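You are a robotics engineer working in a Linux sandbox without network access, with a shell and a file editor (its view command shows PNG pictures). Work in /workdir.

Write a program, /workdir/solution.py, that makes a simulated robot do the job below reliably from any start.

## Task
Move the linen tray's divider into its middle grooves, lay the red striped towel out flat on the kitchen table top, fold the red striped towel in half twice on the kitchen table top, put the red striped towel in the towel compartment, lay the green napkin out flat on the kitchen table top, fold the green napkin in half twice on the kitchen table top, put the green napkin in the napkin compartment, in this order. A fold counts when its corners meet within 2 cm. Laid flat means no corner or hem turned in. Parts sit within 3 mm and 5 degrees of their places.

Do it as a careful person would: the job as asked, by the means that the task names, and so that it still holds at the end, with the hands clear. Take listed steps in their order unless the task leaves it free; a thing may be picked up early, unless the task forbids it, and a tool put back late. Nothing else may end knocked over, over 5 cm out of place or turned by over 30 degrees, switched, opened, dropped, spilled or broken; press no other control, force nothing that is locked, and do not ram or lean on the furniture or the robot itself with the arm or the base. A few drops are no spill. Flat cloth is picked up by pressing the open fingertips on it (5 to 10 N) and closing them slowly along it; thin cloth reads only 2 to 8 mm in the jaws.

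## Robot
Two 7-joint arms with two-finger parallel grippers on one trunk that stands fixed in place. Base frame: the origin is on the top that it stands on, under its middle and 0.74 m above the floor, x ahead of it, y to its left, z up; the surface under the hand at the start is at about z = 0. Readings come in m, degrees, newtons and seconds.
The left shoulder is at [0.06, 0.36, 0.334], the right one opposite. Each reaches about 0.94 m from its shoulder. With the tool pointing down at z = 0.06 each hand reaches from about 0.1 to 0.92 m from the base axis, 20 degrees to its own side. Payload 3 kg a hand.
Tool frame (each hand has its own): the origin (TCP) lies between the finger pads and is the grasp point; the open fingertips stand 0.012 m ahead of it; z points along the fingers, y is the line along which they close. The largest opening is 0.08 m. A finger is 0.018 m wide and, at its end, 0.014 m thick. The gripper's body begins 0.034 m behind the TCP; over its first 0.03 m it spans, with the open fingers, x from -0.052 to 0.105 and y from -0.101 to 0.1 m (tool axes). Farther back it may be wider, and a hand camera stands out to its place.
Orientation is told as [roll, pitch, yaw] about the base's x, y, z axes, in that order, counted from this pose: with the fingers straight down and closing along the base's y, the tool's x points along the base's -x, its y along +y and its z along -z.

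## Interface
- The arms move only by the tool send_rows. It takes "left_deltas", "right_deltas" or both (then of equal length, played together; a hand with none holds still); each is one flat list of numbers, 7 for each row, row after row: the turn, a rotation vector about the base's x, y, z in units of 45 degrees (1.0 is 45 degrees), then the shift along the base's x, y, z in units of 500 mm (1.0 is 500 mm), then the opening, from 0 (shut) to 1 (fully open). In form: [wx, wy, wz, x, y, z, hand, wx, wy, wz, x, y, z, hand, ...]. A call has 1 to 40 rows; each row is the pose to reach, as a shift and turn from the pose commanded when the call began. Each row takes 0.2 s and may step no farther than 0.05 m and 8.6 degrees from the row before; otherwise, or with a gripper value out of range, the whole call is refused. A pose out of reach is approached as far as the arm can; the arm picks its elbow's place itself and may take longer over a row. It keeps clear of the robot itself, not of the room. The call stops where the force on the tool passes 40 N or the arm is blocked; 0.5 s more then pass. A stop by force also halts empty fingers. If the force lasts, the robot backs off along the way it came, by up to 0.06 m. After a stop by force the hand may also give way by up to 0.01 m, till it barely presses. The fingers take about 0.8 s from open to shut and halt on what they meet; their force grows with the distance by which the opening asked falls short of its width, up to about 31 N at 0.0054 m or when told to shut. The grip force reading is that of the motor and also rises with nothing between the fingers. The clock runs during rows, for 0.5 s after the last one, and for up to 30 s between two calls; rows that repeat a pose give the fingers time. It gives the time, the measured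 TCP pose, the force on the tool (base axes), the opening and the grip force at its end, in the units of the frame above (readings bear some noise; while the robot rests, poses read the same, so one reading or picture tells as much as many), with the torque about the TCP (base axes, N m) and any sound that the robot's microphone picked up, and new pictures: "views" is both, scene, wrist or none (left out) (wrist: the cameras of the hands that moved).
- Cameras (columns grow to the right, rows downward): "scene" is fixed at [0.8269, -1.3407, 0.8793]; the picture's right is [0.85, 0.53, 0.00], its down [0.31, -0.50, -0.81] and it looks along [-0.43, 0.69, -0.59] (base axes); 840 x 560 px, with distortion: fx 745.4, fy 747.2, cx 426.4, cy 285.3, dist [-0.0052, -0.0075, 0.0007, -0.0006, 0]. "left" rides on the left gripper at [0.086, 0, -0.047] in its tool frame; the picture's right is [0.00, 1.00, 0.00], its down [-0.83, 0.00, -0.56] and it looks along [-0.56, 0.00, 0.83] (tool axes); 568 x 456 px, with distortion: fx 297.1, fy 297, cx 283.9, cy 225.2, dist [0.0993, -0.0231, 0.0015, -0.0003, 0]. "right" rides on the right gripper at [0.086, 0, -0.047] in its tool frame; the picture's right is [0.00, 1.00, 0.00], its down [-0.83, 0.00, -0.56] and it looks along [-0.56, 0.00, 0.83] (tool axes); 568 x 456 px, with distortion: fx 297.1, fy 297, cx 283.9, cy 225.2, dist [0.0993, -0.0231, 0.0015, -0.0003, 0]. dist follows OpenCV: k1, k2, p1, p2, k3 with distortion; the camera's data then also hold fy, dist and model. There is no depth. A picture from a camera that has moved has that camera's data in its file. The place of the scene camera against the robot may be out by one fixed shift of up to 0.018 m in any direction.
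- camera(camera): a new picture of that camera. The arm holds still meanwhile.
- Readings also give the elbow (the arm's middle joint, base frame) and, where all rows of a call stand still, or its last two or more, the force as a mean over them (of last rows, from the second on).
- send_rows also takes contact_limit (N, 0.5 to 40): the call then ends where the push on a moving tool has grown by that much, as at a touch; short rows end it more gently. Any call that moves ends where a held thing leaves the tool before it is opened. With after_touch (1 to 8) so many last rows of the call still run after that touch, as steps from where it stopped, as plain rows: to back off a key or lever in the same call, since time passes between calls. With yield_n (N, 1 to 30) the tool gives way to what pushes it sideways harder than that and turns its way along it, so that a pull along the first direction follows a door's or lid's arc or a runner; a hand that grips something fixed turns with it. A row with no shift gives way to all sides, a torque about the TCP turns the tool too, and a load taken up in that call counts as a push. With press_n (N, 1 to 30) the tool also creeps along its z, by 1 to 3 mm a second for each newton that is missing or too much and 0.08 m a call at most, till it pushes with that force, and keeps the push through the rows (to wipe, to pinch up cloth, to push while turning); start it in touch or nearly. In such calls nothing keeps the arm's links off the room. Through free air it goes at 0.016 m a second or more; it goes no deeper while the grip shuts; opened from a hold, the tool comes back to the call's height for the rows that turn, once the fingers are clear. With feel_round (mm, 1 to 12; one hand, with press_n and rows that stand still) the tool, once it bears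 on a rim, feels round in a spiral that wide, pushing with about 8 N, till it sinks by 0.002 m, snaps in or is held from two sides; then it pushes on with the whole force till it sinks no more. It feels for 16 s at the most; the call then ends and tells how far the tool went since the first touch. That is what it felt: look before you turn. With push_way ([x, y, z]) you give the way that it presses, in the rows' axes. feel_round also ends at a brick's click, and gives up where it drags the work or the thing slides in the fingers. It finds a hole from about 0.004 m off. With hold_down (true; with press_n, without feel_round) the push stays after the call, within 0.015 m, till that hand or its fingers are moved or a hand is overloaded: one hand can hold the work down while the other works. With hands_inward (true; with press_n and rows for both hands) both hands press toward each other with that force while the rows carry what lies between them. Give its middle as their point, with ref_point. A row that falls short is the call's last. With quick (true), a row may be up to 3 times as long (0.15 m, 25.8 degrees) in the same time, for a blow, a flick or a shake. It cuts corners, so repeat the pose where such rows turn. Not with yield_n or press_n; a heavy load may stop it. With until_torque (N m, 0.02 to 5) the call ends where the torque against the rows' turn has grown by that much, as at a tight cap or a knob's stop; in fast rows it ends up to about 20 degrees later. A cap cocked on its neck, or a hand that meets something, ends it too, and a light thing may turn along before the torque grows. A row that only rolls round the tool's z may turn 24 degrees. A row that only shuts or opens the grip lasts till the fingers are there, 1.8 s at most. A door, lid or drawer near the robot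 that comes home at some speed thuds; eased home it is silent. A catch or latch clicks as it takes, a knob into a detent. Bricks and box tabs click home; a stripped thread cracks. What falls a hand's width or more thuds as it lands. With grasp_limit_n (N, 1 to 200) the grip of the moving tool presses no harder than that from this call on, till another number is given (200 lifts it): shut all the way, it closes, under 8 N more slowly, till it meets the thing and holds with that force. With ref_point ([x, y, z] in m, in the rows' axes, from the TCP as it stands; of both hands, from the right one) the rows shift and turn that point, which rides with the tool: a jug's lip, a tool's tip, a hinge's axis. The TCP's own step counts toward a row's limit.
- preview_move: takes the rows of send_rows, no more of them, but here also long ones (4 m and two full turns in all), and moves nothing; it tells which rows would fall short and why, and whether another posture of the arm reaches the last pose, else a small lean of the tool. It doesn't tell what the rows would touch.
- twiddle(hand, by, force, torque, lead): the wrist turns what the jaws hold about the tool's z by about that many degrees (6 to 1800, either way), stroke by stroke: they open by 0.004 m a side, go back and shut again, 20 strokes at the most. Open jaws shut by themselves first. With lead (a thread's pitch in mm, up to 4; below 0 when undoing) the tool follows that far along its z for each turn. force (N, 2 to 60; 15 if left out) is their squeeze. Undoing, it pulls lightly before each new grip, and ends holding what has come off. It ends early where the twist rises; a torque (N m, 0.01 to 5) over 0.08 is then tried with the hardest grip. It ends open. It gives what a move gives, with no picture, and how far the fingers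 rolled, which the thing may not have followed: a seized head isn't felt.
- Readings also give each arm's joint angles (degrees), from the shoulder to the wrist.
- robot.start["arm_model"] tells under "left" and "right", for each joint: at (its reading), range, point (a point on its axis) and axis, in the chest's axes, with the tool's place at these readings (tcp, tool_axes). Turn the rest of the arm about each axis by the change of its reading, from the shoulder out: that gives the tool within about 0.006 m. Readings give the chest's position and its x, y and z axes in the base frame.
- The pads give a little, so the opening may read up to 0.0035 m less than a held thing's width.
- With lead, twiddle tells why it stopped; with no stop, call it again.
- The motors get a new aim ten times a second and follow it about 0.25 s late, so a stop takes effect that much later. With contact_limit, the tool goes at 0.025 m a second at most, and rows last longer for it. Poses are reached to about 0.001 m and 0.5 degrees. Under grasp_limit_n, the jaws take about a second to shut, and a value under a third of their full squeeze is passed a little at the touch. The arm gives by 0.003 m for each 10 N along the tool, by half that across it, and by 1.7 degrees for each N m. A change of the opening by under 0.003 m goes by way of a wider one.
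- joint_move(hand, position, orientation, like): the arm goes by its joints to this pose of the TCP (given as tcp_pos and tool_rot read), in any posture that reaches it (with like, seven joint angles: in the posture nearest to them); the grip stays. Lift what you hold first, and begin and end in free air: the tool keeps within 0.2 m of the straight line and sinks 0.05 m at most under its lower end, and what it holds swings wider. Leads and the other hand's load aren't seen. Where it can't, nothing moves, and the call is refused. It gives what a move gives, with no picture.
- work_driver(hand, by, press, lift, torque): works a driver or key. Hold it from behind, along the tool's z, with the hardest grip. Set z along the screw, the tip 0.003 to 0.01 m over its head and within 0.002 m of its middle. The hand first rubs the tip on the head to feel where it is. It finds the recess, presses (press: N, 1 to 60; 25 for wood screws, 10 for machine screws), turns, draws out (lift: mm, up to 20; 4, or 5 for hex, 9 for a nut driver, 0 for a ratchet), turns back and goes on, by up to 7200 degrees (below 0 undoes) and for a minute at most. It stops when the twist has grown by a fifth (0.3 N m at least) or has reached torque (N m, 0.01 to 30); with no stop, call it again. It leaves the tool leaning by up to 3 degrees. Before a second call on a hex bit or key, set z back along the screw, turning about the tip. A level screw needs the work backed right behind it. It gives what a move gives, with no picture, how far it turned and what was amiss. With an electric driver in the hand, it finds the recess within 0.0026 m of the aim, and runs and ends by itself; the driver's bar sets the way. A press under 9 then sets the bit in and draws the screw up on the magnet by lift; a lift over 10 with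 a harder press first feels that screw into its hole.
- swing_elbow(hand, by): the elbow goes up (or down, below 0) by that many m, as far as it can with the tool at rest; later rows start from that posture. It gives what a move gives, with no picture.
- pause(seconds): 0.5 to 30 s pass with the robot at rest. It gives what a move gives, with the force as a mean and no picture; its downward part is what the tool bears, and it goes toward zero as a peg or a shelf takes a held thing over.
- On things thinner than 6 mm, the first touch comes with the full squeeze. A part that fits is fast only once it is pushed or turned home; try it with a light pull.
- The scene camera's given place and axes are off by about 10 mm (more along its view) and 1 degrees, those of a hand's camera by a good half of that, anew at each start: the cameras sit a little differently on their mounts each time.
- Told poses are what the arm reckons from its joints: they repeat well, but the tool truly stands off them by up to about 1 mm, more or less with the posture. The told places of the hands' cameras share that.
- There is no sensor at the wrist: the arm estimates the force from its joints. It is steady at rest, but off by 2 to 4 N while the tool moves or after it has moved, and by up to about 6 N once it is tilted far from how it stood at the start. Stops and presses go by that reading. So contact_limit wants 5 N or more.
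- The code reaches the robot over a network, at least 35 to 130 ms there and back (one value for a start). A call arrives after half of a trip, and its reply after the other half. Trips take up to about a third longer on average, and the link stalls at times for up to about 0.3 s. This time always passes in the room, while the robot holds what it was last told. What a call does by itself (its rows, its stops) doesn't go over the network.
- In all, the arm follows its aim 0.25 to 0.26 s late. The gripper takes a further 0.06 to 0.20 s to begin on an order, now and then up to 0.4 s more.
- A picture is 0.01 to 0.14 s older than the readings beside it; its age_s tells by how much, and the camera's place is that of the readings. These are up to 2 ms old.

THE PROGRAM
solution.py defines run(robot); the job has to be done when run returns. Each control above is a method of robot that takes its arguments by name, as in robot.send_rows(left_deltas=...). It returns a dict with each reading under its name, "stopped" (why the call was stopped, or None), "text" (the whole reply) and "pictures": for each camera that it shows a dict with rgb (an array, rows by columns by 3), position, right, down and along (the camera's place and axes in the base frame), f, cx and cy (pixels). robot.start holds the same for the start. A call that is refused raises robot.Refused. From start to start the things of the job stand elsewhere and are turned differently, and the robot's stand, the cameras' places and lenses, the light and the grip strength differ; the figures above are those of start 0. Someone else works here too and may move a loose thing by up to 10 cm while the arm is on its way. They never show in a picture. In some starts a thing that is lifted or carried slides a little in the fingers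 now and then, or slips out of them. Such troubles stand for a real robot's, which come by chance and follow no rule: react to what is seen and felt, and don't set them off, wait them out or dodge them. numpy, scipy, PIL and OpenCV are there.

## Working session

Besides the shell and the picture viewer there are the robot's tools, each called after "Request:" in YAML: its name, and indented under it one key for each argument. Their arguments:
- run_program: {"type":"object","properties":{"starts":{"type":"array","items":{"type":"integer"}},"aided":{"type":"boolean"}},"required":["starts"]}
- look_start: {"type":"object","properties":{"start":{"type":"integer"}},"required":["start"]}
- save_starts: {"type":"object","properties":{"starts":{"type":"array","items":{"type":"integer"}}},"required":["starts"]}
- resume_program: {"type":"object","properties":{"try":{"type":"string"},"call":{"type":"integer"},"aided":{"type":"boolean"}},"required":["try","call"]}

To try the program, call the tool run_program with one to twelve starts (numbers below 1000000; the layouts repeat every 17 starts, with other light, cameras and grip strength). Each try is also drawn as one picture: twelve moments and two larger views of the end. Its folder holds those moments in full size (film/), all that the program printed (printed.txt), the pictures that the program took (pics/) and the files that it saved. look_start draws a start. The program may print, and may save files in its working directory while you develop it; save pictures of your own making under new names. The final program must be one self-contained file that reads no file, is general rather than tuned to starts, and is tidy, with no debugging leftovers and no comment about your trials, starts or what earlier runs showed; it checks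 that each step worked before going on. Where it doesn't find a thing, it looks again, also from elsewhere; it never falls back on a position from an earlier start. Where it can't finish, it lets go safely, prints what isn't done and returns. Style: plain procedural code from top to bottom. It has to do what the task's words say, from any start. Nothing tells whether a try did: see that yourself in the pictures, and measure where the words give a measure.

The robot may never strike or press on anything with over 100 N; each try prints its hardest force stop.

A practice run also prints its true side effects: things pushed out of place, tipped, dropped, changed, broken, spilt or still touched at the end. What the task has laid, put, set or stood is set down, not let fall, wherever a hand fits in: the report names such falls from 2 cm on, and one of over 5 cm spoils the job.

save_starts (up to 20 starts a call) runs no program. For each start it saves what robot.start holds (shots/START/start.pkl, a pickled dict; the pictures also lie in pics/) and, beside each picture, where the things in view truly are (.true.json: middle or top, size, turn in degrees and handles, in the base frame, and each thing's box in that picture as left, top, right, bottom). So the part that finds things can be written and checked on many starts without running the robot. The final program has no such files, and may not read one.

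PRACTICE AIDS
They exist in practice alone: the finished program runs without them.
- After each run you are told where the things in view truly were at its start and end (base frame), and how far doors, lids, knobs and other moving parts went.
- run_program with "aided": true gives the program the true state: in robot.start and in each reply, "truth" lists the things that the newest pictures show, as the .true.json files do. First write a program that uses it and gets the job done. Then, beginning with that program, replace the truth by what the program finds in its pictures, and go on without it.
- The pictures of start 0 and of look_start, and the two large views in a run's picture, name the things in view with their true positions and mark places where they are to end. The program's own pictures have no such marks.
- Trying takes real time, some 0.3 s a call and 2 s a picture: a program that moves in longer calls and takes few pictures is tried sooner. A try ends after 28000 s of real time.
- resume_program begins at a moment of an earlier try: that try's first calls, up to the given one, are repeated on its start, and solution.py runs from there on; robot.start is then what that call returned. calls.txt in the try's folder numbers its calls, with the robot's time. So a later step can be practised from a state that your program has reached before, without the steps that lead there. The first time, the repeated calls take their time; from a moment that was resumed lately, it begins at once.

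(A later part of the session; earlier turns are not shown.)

```bash
cd /workdir; cat src/e_spread.py
```

```text
# ---------------------------------------------------------------- laying a cloth out

SIZE = {'towel': (0.43, 0.315), 'napkin': (0.322, 0.322)}
INSET = 0.02  # how far from an edge's end a hand takes it


def hem_beside(shape, index, side, distance):
    """The outline's point at a distance from one of its points, the way into the cloth there, and how crooked it is."""
    line = shape['outline']
    steps = side * np.arange(int(distance / MM) - 25, int(distance / MM) + 16)
    middle, direction, scatter = line_through(line[(index + steps) % len(line)])
    stray = abs((line[index] - middle) @ across(direction))
    return line[(index + steps[25]) % len(line)], side * across(direction), scatter / 0.002 + stray / 0.012


def corner_grips(corners):
    """Ways to take a cloth by a corner, each as its flaw, the point of the edge and the way into the cloth."""
    return [(corner['flaw'], corner['at'], unit(corner['back'] + corner['ahead'])) for corner in corners]


def grips_beside(shape, corners):
    """Ways to take a cloth a little beside a corner."""
    beside = [(corner['flaw'], *hem_beside(shape, corner['index'], side, 0.055)) for corner in corners for side in (-1, 1)]
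    return [(flaw + crooked - 1.5, edge, inward) for flaw, edge, inward, crooked in beside]


def outer_grips(shape, centre):
    """Ways to take a cloth anywhere on its outline, the farther from a centre the better."""
    grips = []
    for index in range(0, len(shape['outline']), 15):
        edge, inward, crooked = hem_beside(shape, index, 1, 0.025)
        if not lookup(shape, shape['unseen'], edge):
            grips.append((gap(edge, centre), edge, inward))
    farthest = max([distance for distance, _, _ in grips], default=0)
    return [(6 + 50 * (farthest - distance), edge, inward) for distance, edge, inward in grips]


def best_grip(hands, grips):
    """The hand and the pinch for the best of the grips that is in reach and has not been tried in vain."""
    for flaw, edge, inward in sorted(grips, key=lambda g: g[0]):
        for hand in hands:
            spot = pinch_at(hand, edge, inward, heading(inward) - 90) if hand == 'left' else None
            spot = spot or pinch_at(hand, edge, inward)
            if spot and all(gap(spot[0], old) > 0.015 for old in S['tried']):
                log('edge spot', flaw, hand, spot[0], spot[1])
                return hand, spot
    return None, None


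def pick_up(hand, cloth, shape, spot):
    """Pinch the cloth and raise it a little; returns whether it holds."""
    S['tried'].append(spot[0])
    if pinch(cloth, shape, **{hand: spot}):
        go(hand, way(tcp(hand) + 0.04 * UP), step=0.015)
        squeeze_fully(hand)
    if not holding(hand):
        let_go([hand])
    return holding(hand)


def lookout(hand):
    """From where a hand watches the cloth hang from the other one."""
    return viewpoint(at(bench() + [0.02, -0.05 + 0.4 * SIDE[hand]], 0.42), -90 * SIDE[hand], 62)


def hang_up(hand, cloth):
    """Lift the cloth by one hand and bring it over the bench; returns how far down it hangs."""
    other, height = OTHER[hand], np.hypot(*SIZE[cloth]) + 0.08
    go(other, lookout(other))
    out = away_from_shoulder(hand, 0.42)
    path = [way(at(out, 0.25)), way(at(out, height))]
    if out[1] < -0.25 and hand == 'right':
        path = [way(at(out, 0.25)), way((0.40, -0.6, height - 0.03), 0), way((0.46, -0.25, height), 30)]
    S['last seen'][cloth] = [bench()]
    go(hand, *path, way(at(bench() + [0.02, -0.05], height), -60 * SIDE[hand]), ease=5)
    squeeze_fully(hand)
    rest(1.0)
    lowest = hanging_end(picture(other, 'rough'), cloth, tcp(hand))
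    log('HANG', lowest and height - lowest, st(hand), truth(cloth)[0])
    if not holding(hand):
        raise Trouble(f'the {cloth} slipped out')
    return 0.2 if lowest is None else height - lowest


def take_far_end(hand, cloth, length, keep):
    """Lower the hanging cloth onto the bench, drawing it toward the hand's own side; the other hand pinches its far end."""
    side, other = SIDE[hand], OTHER[hand]
    x, y = bench() + [0.02, -0.035 - (0.055 if keep else 0.095) * side]
    path = [(-0.03, length + 0.03), (0.07, length - 0.04)]
    path += [(0.34, max(length - 0.26, 0.13))] if keep else [(0.22, max(length - 0.17, 0.03)), (0.235, 0.025)]
    go(hand, *[way((x, y + side * ahead, z)) for ahead, z in path], step=0.03, ease=3)
    near_end = tcp(hand)[:2]
    if not keep:
        let_go([hand])
        go(hand, way(at(near_end, 0.15)), lookout(hand))
    S['tried'] = []
    for attempt in range(3):
        go(other, viewpoint((x - 0.02, y - side * 0.14, 0.32), 75 * side, 25))
        shape = see_cloth(picture(other, 'trail'), cloth, (x - 0.2, x + 0.2, *sorted([y - side * 0.2, y + side * 0.22])))
        if shape is None or keep != holding(hand):
            break
        far = np.min(side * shape['outline'][:, 1]) + 0.05
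        corners = [c for c in shape['corners'] if side * c['at'][1] < far]
        grips = corner_grips(corners) + outer_grips(shape, near_end)
        if keep and other == 'right' and cloth == 'napkin':
            grips += grips_beside(shape, corners)
        _, spot = best_grip([other], [g for g in grips if not keep or gap(g[1], near_end) > 0.22])
        if spot and pick_up(other, cloth, shape, spot):
            return
    raise Trouble(f'the far end of the {cloth} could not be taken')


def take_both_ends(hand, cloth):
    """Pass the cloth from hand to hand, each taking its lowest tip, until they hold it by opposite corners."""
    for turn in range(6):
        length = hang_up(hand, cloth)
        share = length / np.hypot(*SIZE[cloth])
        keep = share > (0.88 if cloth == 'towel' and not turn else 0.78) - 0.02 * turn
        take_far_end(hand, cloth, length, keep)
        if keep:
            return
        hand = OTHER[hand]
    raise Trouble(f'the {cloth} does not hang freely')


def pair(right, direction, span, z):
    """Waypoints for both hands, the left one a span from the right, with their cameras on the outside."""
    return {'right': way(at(right, z), direction), 'left': way(at(right + span * toward(direction), z), direction - 180)}


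def together(*pairs, **options):
    move(**{hand: [p[hand] for p in pairs] for hand in HANDS}, **options)


def lay_diagonal(cloth):
    """Stretch the cloth between the hands and draw it in over the table's front edge; the right hand lets go."""
    front, diagonal = S['table']['front'], np.hypot(*SIZE[cloth])
    span = max(min(gap(tcp('left'), tcp('right')), 0.7 * diagonal) - 0.02, 0.24)
    together(pair(np.array([front - 0.13, 0.1]), 90, span, 0.30), ease=3)
    span = pull_taut(span, diagonal + 0.02) - 0.005
    direction = 70 if cloth == 'towel' else 62
    end = np.array([front - 0.36, S['table']['left'] - 0.38])
    together(*[pair(np.array([front + 0.05, end[1] - 0.05]), 90, span, z) for z in (0.30, 0.09)], ease=3)
    laid = pair(end, direction, span, 0.05)
    together(laid, step=0.028)
    move(right=[way(at(end, 0.02))], left=[way(laid['left'][0] - 0.02 * UP, lean=leaning(direction - 180, 12))])
    let_go(['right'])
    return end


def take_next_corner(cloth, dropped):
    """The right hand takes the corner that lies a long hem away from the one in the left hand."""
    length = SIZE[cloth][0]
    for attempt in range(3):
        go('right', way(at(tcp('right'), 0.15)), viewpoint(at(bench() - [0.13, 0.14], 0.42), 0, 22))
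        shape = see_cloth(picture('right', 'diag'), cloth, box_round(bench(), 0.3))
        if shape is None or not holding('left'):
            break
        diagonal = unit(tcp('left')[:2] - dropped)
        held, choices = tcp('left')[:2] + 0.02 * diagonal, []
        for corner in shape['corners']:
            to_held, misfit = unit(held - corner['at']), abs(gap(held, corner['at']) / length - 0.98)
            along, side = sorted([corner['back'], corner['ahead']], key=lambda edge: -edge @ to_held)
            inward = unit(side - (side @ along) * along)
            spot = pinch_at('right', corner['at'] + INSET * along, inward, heading(inward) + 90 * np.sign(across(inward) @ along))
            log('  corner', corner['at'], corner['flaw'], misfit, along @ to_held, (corner['at'] - held) @ across(diagonal), bool(spot))
            if spot and misfit < 0.25 and abs((corner['at'] - held) @ across(diagonal)) > 0.1 and gap(spot[0][:2], tcp('left')[:2]) > 0.2:
                choices.append((corner['flaw'] + 15 * misfit + 5 * (1 - along @ to_held), spot))
        flaw, spot = min(choices, key=lambda choice: choice[0], default=(np.inf, None))
        log('NEXT', flaw, truth(cloth))
        if flaw > 6:
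            break
        if pinch(cloth, shape, right=spot):
            return
        let_go(['right'])
    raise Trouble(f'no second corner of the {cloth} could be taken')


def straight_edges(shape, least):
    """The straight stretches of the outline that are at least so long, counterclockwise, each as its two ends."""
    line = shape['outline']
    ends = cv2.approxPolyDP((line / MM).astype(np.float32), 11, True)[:, 0] * MM
    ends = np.sort([np.argmin(np.linalg.norm(line - p, axis=1)) for p in ends])
    edges = []
    for k, first in enumerate(ends):
        for skip in (1, 2):
            points = np.roll(line, -first, 0)[:(ends[(k + skip) % len(ends)] - first) % len(line) + 1]
            if gap(points[0], points[-1]) > least and line_through(points)[2] < 0.007:
                edges.append(points)
    return edges


def open_hem(shape, cloth):
    """The pinches near both ends of the best long hem that lies open to view and in reach, and whether it is the far one."""
    stripes = stripe_directions(shape) if cloth == 'towel' else None
    hems = []
    for points in straight_edges(shape, 0.7 * SIZE[cloth][0]):
        _, along, scatter = line_through(points)
        far, share = along[1] > 0, gap(points[0], points[-1]) / SIZE[cloth][0]
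        flaw, spots = scatter / 0.004 + 8 * abs(share - 1) + 3 * (far == S['held far hem']), {}
        if cloth == 'towel':
            flaw += 6 * np.mean(np.abs(wrap(lookup(shape, stripes, points + 0.035 * across(along)) - heading(along), 180)) > 25)
        for hand, run in zip(('right', 'left') if far else ('left', 'right'), (points, points[::-1])):
            corner = min([c['flaw'] for c in shape['corners'] if gap(c['at'], run[0]) < 0.015] + [2.0])
            edge = run[np.argmax(np.linalg.norm(run - run[0], axis=1) > (INSET if corner < 1.5 else 1.5 * INSET))]
            spots[hand] = pinch_at(hand, edge, across(along), heading(along) - 180 * (far == (hand == 'left')))
            flaw += corner
        log('  hem', points[[0, -1]], far, share, flaw, [bool(s) for s in spots.values()])
        if abs(along[1]) > 0.42 and share < 1.1 and all(spots.values()) and gap(*[s[0] for s in spots.values()]) > 0.16 + 0.13 * abs(along[0]):
            hems.append((flaw, spots, far))
    flaw, spots, far = min(hems, key=lambda hem: hem[0], default=(np.inf, None, None))
    log('HEM', flaw, far, spots and [s[0] for s in spots.values()])
    return (spots, far) if flaw < 8 else None


def middle_line(cloth):
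    """The y of the middle of a cloth that is laid out on the bench."""
    return S['table']['left'] - max(SIZE[cloth][0] / 2 + 0.025, 0.21)


def hold_up(cloth):
    """Lift the cloth by both ends of a hem and pull that taut; returns the hands' waypoints for any x and z."""
    length, depth = SIZE[cloth]
    span = min(gap(tcp('left')[:2], tcp('right')[:2]), length - 2 * INSET) - 0.015
    S['last seen'][cloth] = [bench()]
    move(step=0.02, **{hand: [way(at(tcp(hand) + 0.008 * unit(tcp(OTHER[hand]) - tcp(hand)), 0.07))] for hand in HANDS})
    for hand in HANDS:
        squeeze_fully(hand)
    together(pair(np.array([S['table']['front'] - 0.16, middle_line(cloth) - span / 2]), 90, span, depth + 0.05), ease=3)
    span = pull_taut(span, length + 0.01)
    return lambda x, z: pair(np.array([x, middle_line(cloth) - span / 2]), 90, span, z)


def draw_in(cloth):
    """Lay the cloth that both hands hold by a hem by drawing it in over the table's front edge."""
    front, depth, hands_at = S['table']['front'], SIZE[cloth][1], hold_up(cloth)
    near = front + 0.02 - depth
    together(hands_at(front + 0.05, depth + 0.03), hands_at(front + 0.05, 0.08), ease=3)
    picture('right', 'hung'); log('hung', truth(cloth))
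    together(hands_at(front - 0.06, 0.06), hands_at(near + 0.03, 0.045), hands_at(near, 0.025), step=0.025)
    let_go(HANDS)
    S['held far hem'] = False


def lay_outward(cloth):
    """Lay the cloth held by its far hem away from the robot, letting go past the table's edge, where the pinch falls open."""
    front, depth, hands_at = S['table']['front'], SIZE[cloth][1], hold_up(cloth)
    end = front + 0.008
    together(hands_at(end - depth - 0.005, depth + 0.015), ease=4)
    rest(0.5)
    picture('right', 'out'); log('OUT', st('left'), truth(cloth))
    together(hands_at(end - depth + 0.06, depth - 0.03), hands_at(end - 0.02, 0.04), hands_at(end, 0.02), step=0.022)
    picture('right', 'edge'); log('edge', st('left'), st('right'), truth(cloth))
    let_go(HANDS)
    S['held far hem'] = True


def slide_spots(shape, cloth):
    """For an open cloth that hangs over the table's front edge: where each hand presses on it and how far it slides."""
    fit, (length, depth), front = rectangle_of(shape), SIZE[cloth], S['table']['front']
    right, _, _, left = quad = fit['quad']
    if over_table(quad, 0.001).all() or abs(gap(right, left) - length) > 0.035 or fit['missing'][[0, 3]].max() > 0.025 or fit['stray'] > 0.03:
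        return None
    along, inset, slides = unit(left - right), np.array([0.028, gap(right, left) / 2 - 0.06]), {}
    middle = (left + right) / 2
    goal = np.array([front - 0.012 - depth, np.clip(middle_line(cloth), middle[1] - 0.02, middle[1] + 0.02)])
    for hand, yaw, opening, lean in (('right', 90, 0.02, np.zeros(2)), ('left', 0, 0.05, leaning(180, 20))):
        p = middle - inset[0] * across(along) + SIDE[hand] * inset[1] * along
        q = goal + inset * [1, SIDE[hand]]
        lean = lean if hand == 'left' else least_lean(hand, at(min(p, q, key=lambda r: r[1]), PINCH_Z), yaw)
        slides[hand] = way(at(p, PINCH_Z), yaw, opening, lean), at(q - p, 0)
    return slides if all(shift[0] < 0.005 for _, shift in slides.values()) and abs(along[0]) < 0.3 else None


def slide_back(cloth, shape, slides):
    """Press the fingertips on the cloth behind its near hem and slide it fully onto the table."""
    spots = {hand: spot for hand, (spot, _) in slides.items()}
    approach(cloth, shape, spots)
    touch_down(spots)
    goals = {hand: tcp(hand) + shift for hand, (_, shift) in slides.items()}
    for _ in range(4):
        rows = int(max(gap(tcp(hand)[:2], goals[hand][:2]) for hand in HANDS) / 0.01) + 2
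        shares = np.r_[0, 0, np.linspace(0, 1, rows), 1]
        sliding = {hand: [(tcp(hand) + share * at(goals[hand] - tcp(hand), 0), *here(hand)[1:]) for share in shares] for hand in HANDS}
        if not play(sliding, press_n=D['slide'], push_way=[0, 0, -1]):
            break
    log('SLID', [s for _, s in slides.values()], st('left'), st('right'))
    lift_off(HANDS, 0.04)


def fetch(cloth, shape):
    """Bring a cloth that offers no edge to the right hand onto the bench, by a pinch anywhere on it."""
    depth = cv2.distanceTransform(shape['mask'].astype(np.uint8), cv2.DIST_L2, 5)[::12, ::12] * MM
    points = grid(shape['box'], PINCH_Z)[::12, ::12]
    for p in points[depth > 0.01][np.argsort(-depth[depth > 0.01])]:
        tray = S['tray']
        along, sideways = (p[:2] - tray['middle']) @ tray['along'], (p[:2] - tray['middle']) @ across(tray['along'])
        if over_tray(p, 0.045):
            p = p + (TRAY_FLOOR + 0.01) * UP
            if not (0.062 < abs(along) < 0.18 and abs(sideways) < 0.08):
                continue
        for hand in HANDS:
            for yaw in heading(tray['along']) + np.array([0, 180, 90, -90]):
                yaw = easy_yaw(hand, p, yaw)
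                if over_table(p, 0.03) and can_press(hand, p, yaw, (0, 0)) and all(gap(p, old) > 0.02 for old in S['tried']):
                    S['tried'].append(p)
                    log('FETCH', hand, p, yaw)
                    station(**{hand: way(at(p, 0.25), yaw, PINCH)})
                    if pinch(cloth, shape, **{hand: way(p, yaw, PINCH, (0, 0))}):
                        go(hand, way(tcp(hand) + 0.04 * UP), step=0.015)
                    set_down(cloth)
                    return
    S['tried'] = []


def unfurl(cloth, shape):
    """Take a heap up, find two neighbouring corners of it and lay it out by them."""
    hand, spot = best_grip(['right', 'left'] if shape['middle'][1] > -0.1 else ['right'],
                           corner_grips(shape['corners']) + outer_grips(shape, shape['middle']))
    if spot is None:
        return fetch(cloth, shape)
    if shape['middle'][1] > -0.25:
        station(**{OTHER[hand]: lookout(OTHER[hand]), hand: way(at(bench() + [0, 0.1 if hand == 'left' else -0.35], 0.26), spot[1], spot[3])})
    if pick_up(hand, cloth, shape, spot):
        take_both_ends(hand, cloth)
        S['tried'] = []
        take_next_corner(cloth, lay_diagonal(cloth))
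        draw_in(cloth)


def set_down(cloth):
    """Bring whatever the hands still hold down on the bench and open them."""
    holders = sorted((hand for hand in HANDS if holding(hand)), key=lambda hand: tcp(hand)[2])
    low = all(tcp(hand)[2] < 0.03 and over_table(tcp(hand), 0.01) and not over_tray(tcp(hand)) for hand in holders)
    carrier = None if low else holders[-1]
    idle = [hand for hand in HANDS if hand != carrier and S['aim'][hand][2] < 0.02]
    if idle:
        let_go(idle, 0.03)
    if not carrier and gap(tcp('left'), tcp('right')) < 0.25:
        part_hands()
    if carrier:
        rise([OTHER[carrier]], 0.2)
        go(OTHER[carrier], PARKED[OTHER[carrier]])
        S['last seen'][cloth] = [bench()]
        go(carrier, way(at(tcp(carrier), 0.25)), way(at(tcp(carrier), 0.55)), way(at(bench() + [0.02, 0.04], 0.55), -60 * SIDE[carrier]),
           way(at(bench() + [0.02, 0.04], 0.4)), way(at(bench() + [0, -0.12], 0.025)), ease=3)
        let_go([carrier])
```

```bash
cd /workdir; cat src/f_fold.py src/z_dev.py
```

```text
# ---------------------------------------------------------------- folding and putting away

CREASE_INSET = 0.015  # how far from a crease's end a hand takes it
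TILT = 8  # hands that work abreast lean toward each other, so that their wrists keep apart
BOTH_LAYERS = 0.0032  # the least that the jaws read on four thicknesses of cloth


def folds_shown(shape, cloth):
    """0 for a cloth that lies flat and square to the table, 1 or 2 for one neatly folded so often, else None."""
    fit, (length, depth) = rectangle_of(shape), SIZE[cloth]
    log('RECT', fit['quad'], fit['missing'], fit['stray'], fit['length'], fit['depth'], shape['area'], truth(cloth))
    if shape['cut'] or fit['missing'].max() > 0.012 or fit['stray'] > 0.012 or not over_table(fit['quad'], -0.004).all():
        return None
    sizes = [(length, depth), (length / 2, depth), (length / 2, depth / 2)]
    misfits = np.array(sizes) - [fit['length'], fit['depth']]
    return next((folds for folds, misfit in enumerate(misfits) if misfit.min() > -0.012 and misfit.max() < 0.009 + 0.003 * folds), None)


def abreast(middle, direction, span, z):
    """Waypoints for both hands on either side of a middle, leaning toward each other, and toward the robot where they must."""
    ways = {}
    for hand, yaw in (('right', direction), ('left', direction - 180)):
        p, leans = at(middle - span / 2 * toward(yaw), z), [leaning(yaw, TILT) + leaning(180, degrees) for degrees in range(0, 25, 2)]
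        ways[hand] = way(p, yaw, None, next((lean for lean in leans if reaches(hand, p, lean)), leans[0]))
    return ways


def spots_abreast(right, left, opening):
    """The pinches at both ends of a line, closing across it; None if they are out of reach."""
    ways = abreast((right + left) / 2, wrap(heading(left - right)), gap(right, left) - 2 * CREASE_INSET, PINCH_Z)
    ways = {hand: (*w[:3], opening) for hand, w in ways.items()}
    return ways if all(can_press(hand, *w[:3]) and over_table(w[0], 0.008) for hand, w in ways.items()) else None


def crease_spots(shape, folds):
    """The pinches at both ends of the next crease: the first one runs along x, the second along y."""
    quad = np.roll(rectangle_of(shape)['quad'], 1 - folds, 0)
    right, left = (quad[0] + quad[1]) / 2, (quad[2] + quad[3]) / 2
    along = unit(left - right)
    shift = -D['bias'][folds] * across(along)
    return spots_abreast(right + shift + folds * D['inset'] * along, left + shift, D['two'][0] if folds else PINCH)


def get_both_layers(spot):
    """Repeat the right hand's pinch at the open edge of a folded cloth, farther in and harder, until it holds both layers."""
    for attempt in range(3):
        picture('right', 'two'); log('TWO', jaws('right'), jaws('left'), truth(D['cloth'])[0])
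        if jaws('right') > BOTH_LAYERS:
            return
        p, yaw, lean, _ = here('right')
        play({'right': [(at(p, 0.0135), yaw, lean, share * spot[3]) for share in (0.25, 0.5, 0.75, 1, 1)]})
        go('right', above(spot, 0.012), step=0.015)
        spot = way(spot[0] + at(0.004 * toward(yaw), 0), yaw, min(spot[3] + 0.012, WIDE), lean)
        go('right', above(spot, 0.012))
        press_shut({'right': spot}, 14)
    if jaws('right') < BOTH_LAYERS:
        raise Trouble('the fingers do not get both layers')


def held_crease():
    """The middle, the direction and the length of the crease between the hands."""
    right, left = tcp('right')[:2], tcp('left')[:2]
    return (right + left) / 2, wrap(heading(left - right)), gap(right, left)


def check_hold(cloth):
    if not all(holding(hand) for hand in HANDS):
        raise Trouble(f'the {cloth} is not in both hands')


def leave_crease():
    """Open both hands a little and take them away, the left one first."""
    play({hand: [here(hand, D['open'])] * 2 for hand in HANDS})
    move(step=0.015, **{hand: [way(tcp(hand) + 0.035 * UP, lean=S['aim'][hand][1])] for hand in HANDS})
    part_hands()


def part_hands():
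    go('left', way(tcp('left') + [0.01, 0.08, 0.1], lean=S['aim']['left'][1]))


def fold(cloth, shape, folds):
    """Lift the cloth by both ends of its middle line, so that its halves fall together, and draw it down on the table again.

    The first fold is drawn leftward, grazing the table at first; the second in over the table's front edge.
    """
    spots = crease_spots(shape, folds)
    approach(cloth, shape, spots)
    press_shut(spots, *(D['two'][1:] if folds else ()))
    if folds:
        get_both_layers(spots['right'])
    check_hold(cloth)
    middle, direction, span = held_crease()
    half, front, rim = SIZE[cloth][folds] / 2, S['table']['front'], S['tray']['middle'][1] + TRAY_WIDTH / 2
    if folds:
        y, out = rim + 0.135 + span / 2, front + 0.038
        lifted = [((max(middle[0], front - 0.15), y - 0.01), half + 0.03), ((out, y - 0.015), half + 0.03)]
        laid = [((out, y - 0.015), half - 0.055), ((front - 0.05, y), 0.07), ((front - 0.12, y), 0.04), ((front - 0.02 - half, y), D['low'] + 0.004)]
    else:
        x, end = front - 0.015 - CREASE_INSET - span / 2, rim + 0.114 + half
        lifted = [((x, middle[1] - 0.05), half - 0.02), ((x, middle[1] - 0.1), half + 0.03), ((x, rim + 0.025), half + 0.025)]
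        laid = [((x, rim + 0.04), half + 0.004), ((x, rim + 0.11), half - 0.012), ((x, rim + 0.15), half - 0.035), ((x, end - 0.035), 0.04), ((x, end), D['low'])]
    S['last seen'][cloth] = [bench()]
    together(abreast(middle, direction, span, 0.05), *[abreast(p, 90 * folds, span, z) for p, z in lifted], step=0.025, ease=3)
    rest(0.5)
    picture('left', 'hung'); log('FOLD hung', st('left'), st('right'), truth(cloth)[0])
    check_hold(cloth)
    together(*[abreast(p, 90 * folds, span, z) for p, z in laid], step=0.02)
    picture('left', 'laid'); log('FOLD laid', st('left'), st('right'), truth(cloth)[0])
    leave_crease()


def carry_spots(shape):
    """The pinches at both ends of the second crease, with the near fingers beside the cloth."""
    quad = rectangle_of(shape)['quad']
    along = unit(quad[3] - quad[0])
    opening = D['plow'][0]
    right, left = quad[[0, 3]] - (opening / 2 - 0.008) * across(along)
    spots = spots_abreast(right + D['inset'] * along, left, opening)
    if spots and D['plow'][1]: spots['right'] = way(spots['right'][0], spots['right'][1], opening, spots['right'][2] + leaning(0, D['plow'][1]))
    return spots


def put_away(cloth, shape):
    """Take the folded cloth by its crease and draw it into its compartment over that one's far side."""
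    if 'half' not in S: set_divider()
    find_tray()
    station(left=view_of('left', bench(), 0.3))
    spots, tray, far = carry_spots(shape), S['tray'], S['half'][cloth] > 0
    approach(cloth, shape, spots)
    inward = -across(unit(spots['left'][0] - spots['right'][0]))
    press_shut(spots, 8, 5, at(inward * (spots['left'][3] / 2 - 0.002), 0), leaning(heading(inward), D['plow'][2]))
    picture('left', 'plow'); log('PLOW', jaws('left'), jaws('right'), truth(cloth)[0])
    if min(jaws(hand) for hand in HANDS) < 0.0028:
        raise Trouble('a pinch missed')
    middle, direction, span = held_crease()
    length = SIZE[cloth][1] / 2
    side, top, low = (TRAY_LENGTH / 2, TRAY_RIM, 0.054) if far else (0.0, DIVIDER_TOP, 0.046)
    sideways = 0.0 if far else TRAY_WIDTH / 2 - TRAY_WALL - 0.015 - CREASE_INSET - span / 2
    path = [(0.02, length + 0.11), (0.02, length + top - 0.035), (-0.06, length + top - 0.055), (-0.125, top + 0.015), (-0.165, low)]
    path = [abreast(in_tray(tray, side + along, sideways, 0.0)[:2], heading(tray['along']) + 90, span, z) for along, z in path]
    S['last seen'][cloth] = [tray['middle']]
    together(abreast(middle + 0.01 * inward, direction, span, 0.05), abreast(middle + 0.06 * inward, 90, span, length + 0.11), path[0], step=0.028, ease=3)
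    rest(0.5)
    picture('left', 'carry'); log('CARRY', st('left'), st('right'), truth(cloth)[0])
    check_hold(cloth)
    together(*path[1:], step=0.018)
    picture('left', 'put'); log('PUT', st('left'), st('right'), truth(cloth)[0])
    play({hand: [here(hand, 0.018)] * 2 for hand in HANDS})
    together({hand: way(tcp(hand) + 0.03 * UP, lean=S['aim'][hand][1]) for hand in HANDS}, path[2], step=0.025)
    part_hands()


def stowed(cloth):
    """Whether the cloth lies neatly folded in its compartment."""
    pic = find_tray()
    middle = in_tray(S['tray'], S['half'][cloth] * 0.103, 0.0, 0.0)
    shape = see_cloth(pic, cloth, box_round(middle, 0.15), TRAY_FLOOR + 0.005)
    log('STOWED', truth(cloth))
    return shape is not None and (folds_shown(shape, cloth) == 2 or D['lenient'])


def spread(cloth, shape, tries):
    """The next step toward laying the cloth flat; returns how often it has now been laid since it was a heap."""
    slides = slide_spots(shape, cloth) if not S['slid'] else None
    S['slid'] = bool(slides)
    if slides:
        slide_back(cloth, shape, slides)
        return tries
    hem = open_hem(shape, cloth) if tries < 5 and shape['area'] > 0.6 * np.prod(SIZE[cloth]) else None
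    if not hem:
        unfurl(cloth, shape)
        return 0
    if not pinch(cloth, shape, **hem[0]):
        raise Trouble('a pinch missed')
    (lay_outward if hem[1] else draw_in)(cloth)
    return tries + 1


def do_cloth(cloth):
    """Look at the cloth and do its next step, until it lies in its compartment. A spoilt step is done afresh."""
    S.update({'tried': [], 'held far hem': False, 'slid': False})
    folded = laid = 0
    for attempt in range(40):
        if S['now']['clock'] > D['until']: return
        try:
            shape = find(cloth)
            folds = folds_shown(shape, cloth)
            log('STATE', folds, folded, laid, truth(cloth)[1])
            folds = dev_lenient(shape, cloth, folds, folded, laid)
            if folds == folded == 2 and carry_spots(shape):
                put_away(cloth, shape)
                if stowed(cloth):
                    return
            elif folds in (0, 1) and folds <= folded and crease_spots(shape, folds):
                folded, laid = folds + 1, 0
                fold(cloth, shape, folds)
            else:
                folded = 0
                laid = spread(cloth, shape, laid)
        except Trouble as trouble:
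            log('TROUBLE', trouble, st('left'), st('right'))
            laid += 1
            recover(cloth)
    raise Trouble(f'the {cloth} is not folded and put away')


def recover(cloth):
    for attempt in range(3):
        try:
            return set_down(cloth)
        except Trouble as trouble:
            log('TROUBLE in set_down', trouble, st('left'), st('right'))
    grip(HANDS, PINCH)


def run(robot):
    S.update({'robot': robot, 'now': {k: v for k, v in robot.start.items() if k != 'pictures'}, 'aim': {}, 'wood': {},
              'mount': {hand: np.zeros(6) for hand in HANDS}, 'last seen': {'towel': [], 'napkin': []}})
    for hand in HANDS:
        read_aim(hand, 0, WIDE)
    dev_start(robot)
    try:
        survey()
        find_tray()
        if D['dry']: return dev_dry()
        do_cloth(D['cloth'])
        D['cloth'] = 'towel' if D['cloth'] == 'napkin' else 'napkin'
        do_cloth(D['cloth'])
    except Exception:
        log(traceback.format_exc())


import time, pickle, traceback
D = {'t0': time.time(), 'n': 0, 'calls': 0, 'truth': None, 'lane': 0}
def log(*a):
    def plain(x):
        if isinstance(x, (np.ndarray, float, np.floating)): return np.round(x, 4).tolist()
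        if isinstance(x, (list, tuple)): return [plain(y) for y in x]
        if isinstance(x, dict): return {k: plain(y) for k, y in x.items()}
        return x
    t = ' '.join(str(plain(x)) for x in a)
    if D.get('quiet'): return
    with open('log.txt', 'a') as f: f.write(f"[{time.time()-D['t0']:.0f}s {S['now']['clock']:.1f} c{D['calls']}] {t}\n")
def st(h):
    L = S['now']
    return f"{h[0].upper()} {np.round(L[h+'_tcp_pos'],3).tolist()} {[int(x) for x in L[h+'_tool_rot']]} F{[int(x) for x in L[h+'_contact_force']]} w{L[h+'_gripper_width']} g{L[h+'_grasp_force']:.0f} q{[int(x) for x in L[h+'_joint angles']]}"
def dev_call(reply):
    D['calls'] += 1
    if S['now']['clock'] > D['until'] + 45: raise SystemError('dev clock cap')
    if reply.get('truth'): D['truth'] = reply['truth']
def dev_save(pic, tag):
    D['n'] += 1
    png = cv2.imencode('.png', pic['rgb'][:, :, ::-1])[1]
    keep = {k: v for k, v in S.items() if k not in ('robot', 'now')}
    pickle.dump({'pic': {**pic, 'rgb': None}, 'png': png, 'truth': D['truth'], 'S': keep, 'calls': D['calls'],
                 'now': {k: v for k, v in S['now'].items() if k not in ('arm_model', 'truth')}}, open(f"s{D['n']:03d}_{pic['hand']}_{tag}.pkl", 'wb'))
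def truth(cloth):
    for t in D['truth'] or []:
        if cloth in t['name'] and 'own_corners' in t: return np.array(t['own_corners']), t['lies_open']
    return np.zeros((4, 3)), None
LAYOUTS = [0.3734, 0.3442, 0.3581, 0.4321, 0.4224, 0.4454, 0.4293, 0.3984, 0.3761, 0.4456, 0.3932, 0.3126, 0.3457, 0.4309, 0.3882, 0.3931, 0.3596]
LAYOUTZ = [0.3248, 0.306, 0.3199, 0.3388, 0.314, 0.3119, 0.3562, 0.2675, 0.283, 0.3378, 0.2905, 0.3486, 0.3541, 0.3414, 0.2712, 0.261, 0.2641]
D.update(cloth='towel', plow=(0.04, 0, 0), lenient=True, until=520, slide=6, dry=True, bias=(0.002, 0.0015), inset=0.008, two=(0.05, 8, 6), open=0.02, low=0.02)
def layout(robot):
    p = robot.start['right_tcp_pos']
    return int(np.argmin(np.hypot(np.array(LAYOUTS) - p[0], np.array(LAYOUTZ) - p[2])))
def dev_lenient(shape, cloth, folds, folded, laid):
    if folds is not None or not D['lenient']: return folds
    fit, (L, W) = rectangle_of(shape), SIZE[cloth]
    size = [(L, W), (L / 2, W), (L / 2, W / 2)][folded]
    near = np.abs(np.array(size) - [fit['length'], fit['depth']]).max() < 0.04 and fit['missing'].max() < 0.04 and over_table(fit['quad'], -0.01).all()
    if near and (folded or laid >= 3 or (laid >= 1 and S['now']['clock'] > 300)):
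        log('LENIENT', folded)
        return folded
def dev_start(robot):
    k = layout(robot); j = k // 2
    D.update(lane=k, cloth=['towel', 'napkin'][k % 2], two=[(0.05, 8, 6), (0.06, 10, 7), (0.05, 16, 6)][j % 3], open=[0.02, 0.05][j in (1, 4)],
             low=[0.02, 0.032][j in (2, 5)], plow=[(0.04, 0, 0), (0.04, 0, -12), (0.04, 7, 0), (0.03, 0, -6), (0.04, 0, 0), (0.04, 0, -12)][(j + 3 * (k % 2)) % 6])
    log('lane', {x: D[x] for x in ('lane', 'cloth', 'two', 'open', 'low', 'plow')})
def dev_rect(x0, x1, y0, y1):
    q = np.array([(x0, y0), (x1, y0), (x1, y1), (x0, y1)])
    return {'outline': evenly(np.concatenate([a + np.linspace(0, 1, 200)[:, None] * (b - a) for a, b in zip(q, np.roll(q, -1, 0))]))}
def dev_dry():
    g = globals(); cloth = D['cloth']; L, W = SIZE[cloth]; y = middle_line(cloth); part = D['lane'] // 2
    g.update(holding=lambda h: S['aim'][h][2] == 0, still_there=lambda *a: True, squeeze_fully=lambda h: None, get_both_layers=lambda s: None,
             picture=(lambda f: lambda h, t='': f(h, t) if t in ('tray', 'div') else None)(picture))
    look = lambda: station(left=viewpoint(at(bench() + [0.085, -0.015], 0.46), 0, 0), right=BESIDE_BENCH)
    look()
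    if part == 0: fold(cloth, dev_rect(0.603 - W, 0.603, y - L / 2, y + L / 2), 0)
    if part == 1: fold(cloth, dev_rect(0.593 - W, 0.593, 0.155, 0.155 + L / 2), 1)
    if part == 2:
        S['half'] = {'towel': 1, 'napkin': -1}; g.update(jaws=lambda h: max(S['now'][h + '_gripper_width'], 0.003)); g.update(find_tray=lambda: None)
        put_away(cloth, dev_rect(0.585 - W / 2, 0.585, 0.153, 0.153 + L / 2))
    look(); log('DONE')
```

```bash
cd /workdir; for k in 0 1 2 3 4 5; do echo "== $k"; grep -v -E "mount|table \{|tray 0" runs/015_start$k/log.txt | cut -c1-420 | head -14; done; cat runs/015_start3/calls.txt | tail -8 | cut -c1-400
```

```text
== 0
[0s 0.0 c0] lane {'lane': 0, 'cloth': 'towel', 'two': [0.05, 8, 6], 'open': 0.02, 'low': 0.02, 'plow': [0.04, 0, 0]}
[69s 36.3 c18]    !! stopped in row 5 (right hand): the force on the tool passed its limit at 40 N (the readings are from after the [] R [0.303, 0.293, 0.013] [0, -8, 0] F[0, 0, 2] w0.0334 g1 q[54, 53, 18, 89, -35, 40, 93] L [0.588, 0.293, 0.014] [0, -7, 179] F[1, -2, 1] w0.0333 g0 q[9, 34, -2, 122, 4, 31, -176]
[74s 39.1 c19]    !! stopped in row 8 (left hand): the force on the tool passed its limit at 40 N (the readings are from after the  [] R [0.303, 0.293, 0.013] [0, -8, 0] F[0, 0, 1] w0.0065 g0 q[54, 53, 18, 88, -35, 41, 92] L [0.587, 0.292, 0.014] [0, -7, 179] F[-1, -3, 2] w0.0065 g0 q[9, 33, -2, 122, 4, 31, -176]
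[78s 41.5 c20]    !! stopped in row 8 (right hand): the force on the tool passed its limit at 40 N (the readings are from after the [] R [0.303, 0.293, 0.013] [0, -7, 0] F[1, 0, 0] w0.0 g0 q[54, 53, 18, 88, -35, 41, 92] L [0.588, 0.294, 0.014] [0, -7, 179] F[0, -2, 0] w0.0 g24 q[9, 34, -2, 122, 4, 31, -176]
[80s 42.3 c21] PINCH ok R [0.303, 0.294, 0.013] [0, -7, 0] F[0, 0, 0] w0.0 g0 q[54, 53, 18, 88, -35, 41, 92]
[80s 42.3 c21] PINCH ok L [0.588, 0.294, 0.014] [0, -7, 179] F[0, -2, 0] w0.0 g24 q[9, 34, -2, 122, 4, 31, -176]
[90s 48.6 c23] FOLD hung L [0.576, 0.066, 0.24] [0, -7, -179] F[0, -1, 1] w0.0 g24 q[23, 17, 5, 108, 2, 61, -152] R [0.292, 0.068, 0.24] [0, -8, 0] F[0, 1, 0] w0.0 g0 q[36, -5, 27, 140, -7, 40, 68] [[0.243, -0.768, 0.003], [0.321, -0.677, 0.001], [0.282, -0.594, 0.01], [0.106, -0.653, 0.002]]
[97s 53.8 c24] FOLD laid L [0.578, 0.371, 0.02] [0, -8, -179] F[1, -3, 1] w0.0 g24 q[2, 31, -3, 125, 3, 30, -183] R [0.292, 0.37, 0.021] [0, -7, 0] F[0, 0, 0] w0.0 g0 q[61, 65, 19, 64, -31, 53, 88] [[0.243, -0.768, 0.003], [0.321, -0.677, 0.001], [0.282, -0.594, 0.01], [0.106, -0.653, 0.002]]
[112s 63.7 c29] DONE
== 1
[0s 0.0 c0] lane {'lane': 1, 'cloth': 'napkin', 'two': [0.05, 8, 6], 'open': 0.02, 'low': 0.02, 'plow': [0.03, 0, -6]}
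[68s 36.3 c18]    !! stopped in row 7 (left hand): the force on the tool passed its limit at 40 N (the readings are from after the  [] R [0.297, 0.324, 0.013] [0, -7, 0] F[0, 0, 2] w0.017 g0 q[53, 59, 24, 79, -39, 46, 94] L [0.588, 0.322, 0.014] [0, -8, 179] F[0, 1, 0] w0.0163 g0 q[5, 33, 0, 123, 1, 31, -177]
[73s 39.5 c19]    !! stopped in row 9 (right hand): the force on the tool passed its limit at 40 N (the readings are from after the [] R [0.297, 0.324, 0.013] [0, -7, 0] F[1, -2, 2] w0.0 g30 q[53, 59, 24, 79, -39, 47, 93] L [0.587, 0.32, 0.013] [0, -8, 179] F[-1, 2, 1] w0.0 g32 q[4, 33, 0, 123, 1, 31, -177]
[79s 42.9 c21] PINCH ok R [0.297, 0.325, 0.013] [0, -7, 0] F[-1, -4, 7] w0.0 g0 q[53, 59, 24, 79, -39, 47, 93]
[79s 42.9 c21] PINCH ok L [0.587, 0.32, 0.013] [0, -7, 179] F[-5, 2, 10] w0.0 g32 q[4, 33, 0, 123, 1, 30, -177]
[88s 48.3 c23] FOLD hung L [0.576, 0.066, 0.182] [0, -8, -180] F[0, 0, -1] w0.0 g32 q[20, 22, 8, 110, 1, 54, -151] R [0.287, 0.065, 0.182] [0, -8, 0] F[0, 1, 2] w0.0 g0 q[28, 2, 34, 142, -15, 32, 76] [[0.429, -0.718, 0.001], [0.467, -0.613, 0.001], [0.404, -0.693, 0.011], [0.468, -0.877, 0.001]]
[95s 52.8 c24] FOLD laid L [0.576, 0.316, 0.02] [0, -8, -179] F[0, 0, 0] w0.0 g32 q[3, 31, 1, 125, 0, 30, -175] R [0.286, 0.316, 0.02] [0, -7, 0] F[0, -1, 2] w0.0 g0 q[53, 56, 23, 83, -39, 45, 95] [[0.429, -0.718, 0.001], [0.467, -0.613, 0.001], [0.404, -0.693, 0.011], [0.468, -0.877, 0.001]]
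[111s 63.1 c29] DONE
== 2
[0s 0.0 c0] lane {'lane': 2, 'cloth': 'towel', 'two': [0.06, 10, 7], 'open': 0.05, 'low': 0.02, 'plow': [0.04, 0, -12]}
[61s 31.1 c18]    !! stopped in row 5 (left hand): the force on the tool passed its limit at 40 N (the readings are from after the  [] R [0.438, 0.179, 0.014] [0, -7, 89] F[0, -1, 1] w0.0425 g0 q[27, 50, 26, 102, -32, 28, -16] L [0.436, 0.354, 0.013] [0, -8, -90] F[-1, 0, 2] w0.0432 g0 q[17, 21, -9, 150, 61, 12, -141]
[64s 33.1 c19]    !! stopped in row 5 (left hand): the force on the tool passed its limit at 40 N (the readings are from after the  [] R [0.438, 0.179, 0.014] [0, -7, 89] F[0, -1, 1] w0.0306 g0 q[28, 50, 26, 102, -32, 28, -16] L [0.437, 0.354, 0.013] [0, -7, -90] F[-1, 0, 0] w0.0313 g0 q[17, 21, -9, 150, 60, 12, -141]
[70s 36.4 c20]    !! stopped in row 9 (right hand): the force on the tool passed its limit at 40 N (the readings are from after the [] R [0.437, 0.18, 0.014] [0, -7, 89] F[0, -1, -1] w0.0058 g0 q[28, 50, 26, 102, -32, 28, -16] L [0.437, 0.353, 0.013] [0, -7, -90] F[-5, 0, 9] w0.0036 g0 q[17, 21, -9, 151, 60, 12, -140]
[71s 37.4 c21] PINCH ok R [0.438, 0.18, 0.014] [0, -7, 89] F[0, -1, 0] w0.0 g31 q[28, 50, 26, 102, -32, 28, -16]
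[71s 37.4 c21] PINCH ok L [0.436, 0.354, 0.013] [0, -7, -90] F[-1, 0, 0] w0.0 g32 q[17, 21, -9, 151, 60, 12, -140]
[80s 42.6 c23] FOLD hung L [0.646, 0.336, 0.188] [0, -8, -90] F[0, -1, -1] w0.0 g32 q[24, 18, -24, 118, 22, 46, -104] R [0.646, 0.162, 0.188] [0, -8, 90] F[0, 0, 0] w0.0 g32 q[21, 54, 31, 64, -21, 61, -40] [[0.272, -0.824, 0.003], [0.265, -0.71, 0.002], [0.262, -0.61, 0.001], [0.102, -0.802, 0.001]]
[85s 46.5 c24] FOLD laid L [0.431, 0.351, 0.024] [0, -8, -90] F[0, 1, -1] w0.0 g32 q[12, 18, -4, 153, 56, 11, -137] R [0.431, 0.176, 0.024] [0, -8, 90] F[0, -1, -1] w0.0 g31 q[27, 47, 26, 105, -31, 27, -16] [[0.272, -0.824, 0.003], [0.265, -0.71, 0.002], [0.262, -0.61, 0.001], [0.102, -0.802, 0.001]]
[99s 55.1 c29] DONE
== 3
[0s 0.0 c0] lane {'lane': 3, 'cloth': 'napkin', 'two': [0.06, 10, 7], 'open': 0.05, 'low': 0.02, 'plow': [0.04, 0, 0]}
[62s 31.8 c18]    !! stopped in row 3 (right hand): the force on the tool passed its limit at 40 N (the readings are from after the [] R [0.433, 0.178, 0.013] [0, -8, 90] F[0, 0, 2] w0.0599 g0 q[30, 48, 24, 104, -28, 26, -19] L [0.433, 0.3, 0.013] [0, -7, -90] F[-1, 0, 7] w0.0599 g0 q[-6, 21, 17, 155, 29, 2, -109]
[67s 34.6 c19]    !! stopped in row 11 (left hand): the force on the tool passed its limit at 40 N (the readings are from after the [] R [0.434, 0.178, 0.013] [0, -8, 90] F[-1, 0, 2] w0.0 g29 q[30, 48, 24, 104, -28, 26, -19] L [0.433, 0.301, 0.014] [0, -7, -90] F[0, 0, 0] w0.0 g0 q[-6, 21, 17, 155, 28, 2, -109]
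[73s 38.1 c21] PINCH ok R [0.434, 0.178, 0.014] [0, -8, 90] F[-2, -2, 9] w0.0 g30 q[30, 48, 24, 104, -28, 26, -19]
[73s 38.1 c21] PINCH ok L [0.434, 0.301, 0.013] [0, -7, -89] F[-2, 1, 10] w0.0003 g2 q[-6, 21, 17, 155, 28, 2, -109]
[74s 38.8 c22]    !! stopped in row 1 (left hand): the arm was blocked (hand on something outside); the commanded pose is now the m [] L [0.434, 0.301, 0.014] [0, -7, -90] F[0, 0, 1] w0.0 g0 q[-6, 21, 17, 155, 28, 2, -109] R [0.434, 0.178, 0.014] [0, -8, 90] F[-1, 0, 2] w0.0 g29 q[30, 48, 24, 104, -28, 26, -19]
[74s 38.8 c22] Traceback (most recent call last):
  File "solution.py", line 1563, in run
    if D['dry']: return dev_dry()
                        ~~~~~~~^^
  File "solution.py", line 1628, in dev_dry
    if part == 1: fold(cloth, dev_rect(0.593 - W, 0.593, 0.155, 0.155 + L / 2), 1)
                  ~~~~^^^^^^^^^^^^^^^^^^^^^^^^^^^^^^^^^^^^^^^^^^^^^^^^^^^^^^^^^^^^
  File "solution.py", line 1441, in fold
== 4
[0s 0.0 c0] lane {'lane': 4, 'cloth': 'towel', 'two': [0.05, 16, 6], 'open': 0.02, 'low': 0.032, 'plow': [0.04, 7, 0]}
[71s 39.3 c19]    !! stopped in row 6 (left hand): the force on the tool passed its limit at 40 N (the readings are from after the  [] R [0.44, 0.176, 0.017] [-6, -8, 90] F[1, 0, -1] w0.0156 g0 q[26, 49, 28, 104, -48, 26, -4] L [0.443, 0.352, 0.014] [0, -7, -89] F[0, 0, 1] w0.0246 g0 q[2, 21, 4, 152, 47, 8, -130]
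[77s 42.5 c21] PINCH ok R [0.446, 0.178, 0.015] [-6, -8, 90] F[-6, -1, 6] w0.0 g22 q[26, 50, 27, 103, -48, 26, -4]
[77s 42.5 c21] PINCH ok L [0.451, 0.352, 0.013] [0, -7, -90] F[-8, 0, 9] w0.0 g23 q[3, 21, 2, 150, 45, 9, -128]
[77s 42.5 c21] PLOW 0.003 0.003 [[0.186, -0.796, 0.011], [0.218, -0.662, 0.001], [0.224, -0.55, 0.001], [0.007, -0.657, 0.001]]
[87s 49.5 c23] CARRY L [0.587, -0.008, 0.265] [0, -8, -89] F[0, 0, 0] w0.0 g23 q[27, 17, 7, 106, 5, 51, -59] R [0.586, -0.182, 0.265] [0, -8, 90] F[1, 2, 0] w0.0 g23 q[-40, 8, 58, 124, 0, 48, -73] [[0.186, -0.796, 0.011], [0.218, -0.662, 0.001], [0.224, -0.55, 0.001], [0.007, -0.657, 0.001]]
[94s 54.2 c24] PUT L [0.4, -0.009, 0.054] [0, -8, -89] F[-1, 0, -1] w0.0 g23 q[36, 23, 9, 139, 8, 12, -52] R [0.4, -0.183, 0.054] [0, -7, 90] F[1, 0, -1] w0.0 g24 q[-18, 17, 36, 158, -23, 5, -51] [[0.186, -0.796, 0.011], [0.218, -0.662, 0.001], [0.224, -0.55, 0.001], [0.007, -0.657, 0.001]]
[109s 63.4 c29] elbow [-36.1, -30.4, 61.6, 140.9, 31.3, 58.7, -85.3] R [0.45, -0.15, 0.28] [0, 0, 89] F[1, 0, 0] w0.08 g0 q[-16, -19, 43, 142, 16, 53, -74]
[109s 63.4 c29] DONE
== 5
[0s 0.0 c0] lane {'lane': 5, 'cloth': 'napkin', 'two': [0.05, 16, 6], 'open': 0.02, 'low': 0.032, 'plow': [0.04, 0, -12]}
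[67s 34.5 c19]    !! stopped in row 3 (left hand): the force on the tool passed its limit at 40 N (the readings are from after the  [] R [0.436, 0.176, 0.014] [0, -8, 90] F[0, 0, 1] w0.04 g0 q[25, 50, 29, 103, -36, 28, -14] L [0.436, 0.299, 0.014] [0, -7, -89] F[0, 0, -1] w0.04 g0 q[-7, 22, 17, 155, 27, 2, -108]
[72s 37.8 c21] PINCH ok R [0.452, 0.176, 0.016] [11, -8, 89] F[-6, -3, 11] w0.0 g34 q[17, 57, 37, 95, -27, 40, -27]
[72s 37.8 c21] PINCH ok L [0.451, 0.298, 0.016] [-11, -7, -88] F[-14, 1, 16] w0.0 g34 q[1, 22, 5, 146, 18, 23, -99]
[72s 37.8 c21] PLOW 0.003 0.003 [[0.471, -0.701, 0.001], [0.52, -0.604, 0.001], [0.446, -0.659, 0.001], [0.486, -0.852, 0.001]]
[83s 44.6 c23] CARRY L [0.374, -0.0, 0.267] [0, -8, -89] F[0, -1, 0] w0.0 g34 q[22, -10, 25, 141, 14, 42, -52] R [0.375, -0.122, 0.267] [0, -8, 90] F[0, 0, 0] w0.0 g34 q[-4, -30, 39, 153, 33, 51, -80] [[0.471, -0.701, 0.001], [0.52, -0.604, 0.001], [0.446, -0.659, 0.001], [0.486, -0.852, 0.001]]
[90s 49.2 c24]    !! stopped in row 20 (right hand): the force on the tool passed its limit at 40 N (the readings are from after th [] L [0.2, -0.003, 0.065] [0, -8, -89] F[0, -2, -1] w0.0 g34 q[46, 11, 17, 161, -10, 0, -15] R [0.203, -0.126, 0.068] [22, -8, 89] F[0, 0, 2] w0.006 g0 q[6, 0, 48, 168, 52, 28, -86]
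[90s 49.2 c24] Traceback (most recent call last):
  File "solution.py", line 1563, in run
    if D['dry']: return dev_dry()
                        ~~~~~~~^^
  File "solution.py", line 1631, in dev_dry
    put_away(cloth, dev_rect(0.585 - W / 2, 0.585, 0.153, 0.153 + L / 2))
    ~~~~~~~~^^^^^^^^^^^^^^^^^^^^^^^^^^^^^^^^^^^^^^^^^^^^^^^^^^^^^^^^^^^^^
15 26.4 s send_rows
16 29.0 s send_rows
17 30.8 s send_rows
18 31.8 s send_rows
19 34.6 s send_rows
20 37.3 s send_rows
21 38.1 s send_rows
22 38.8 s send_rows
```

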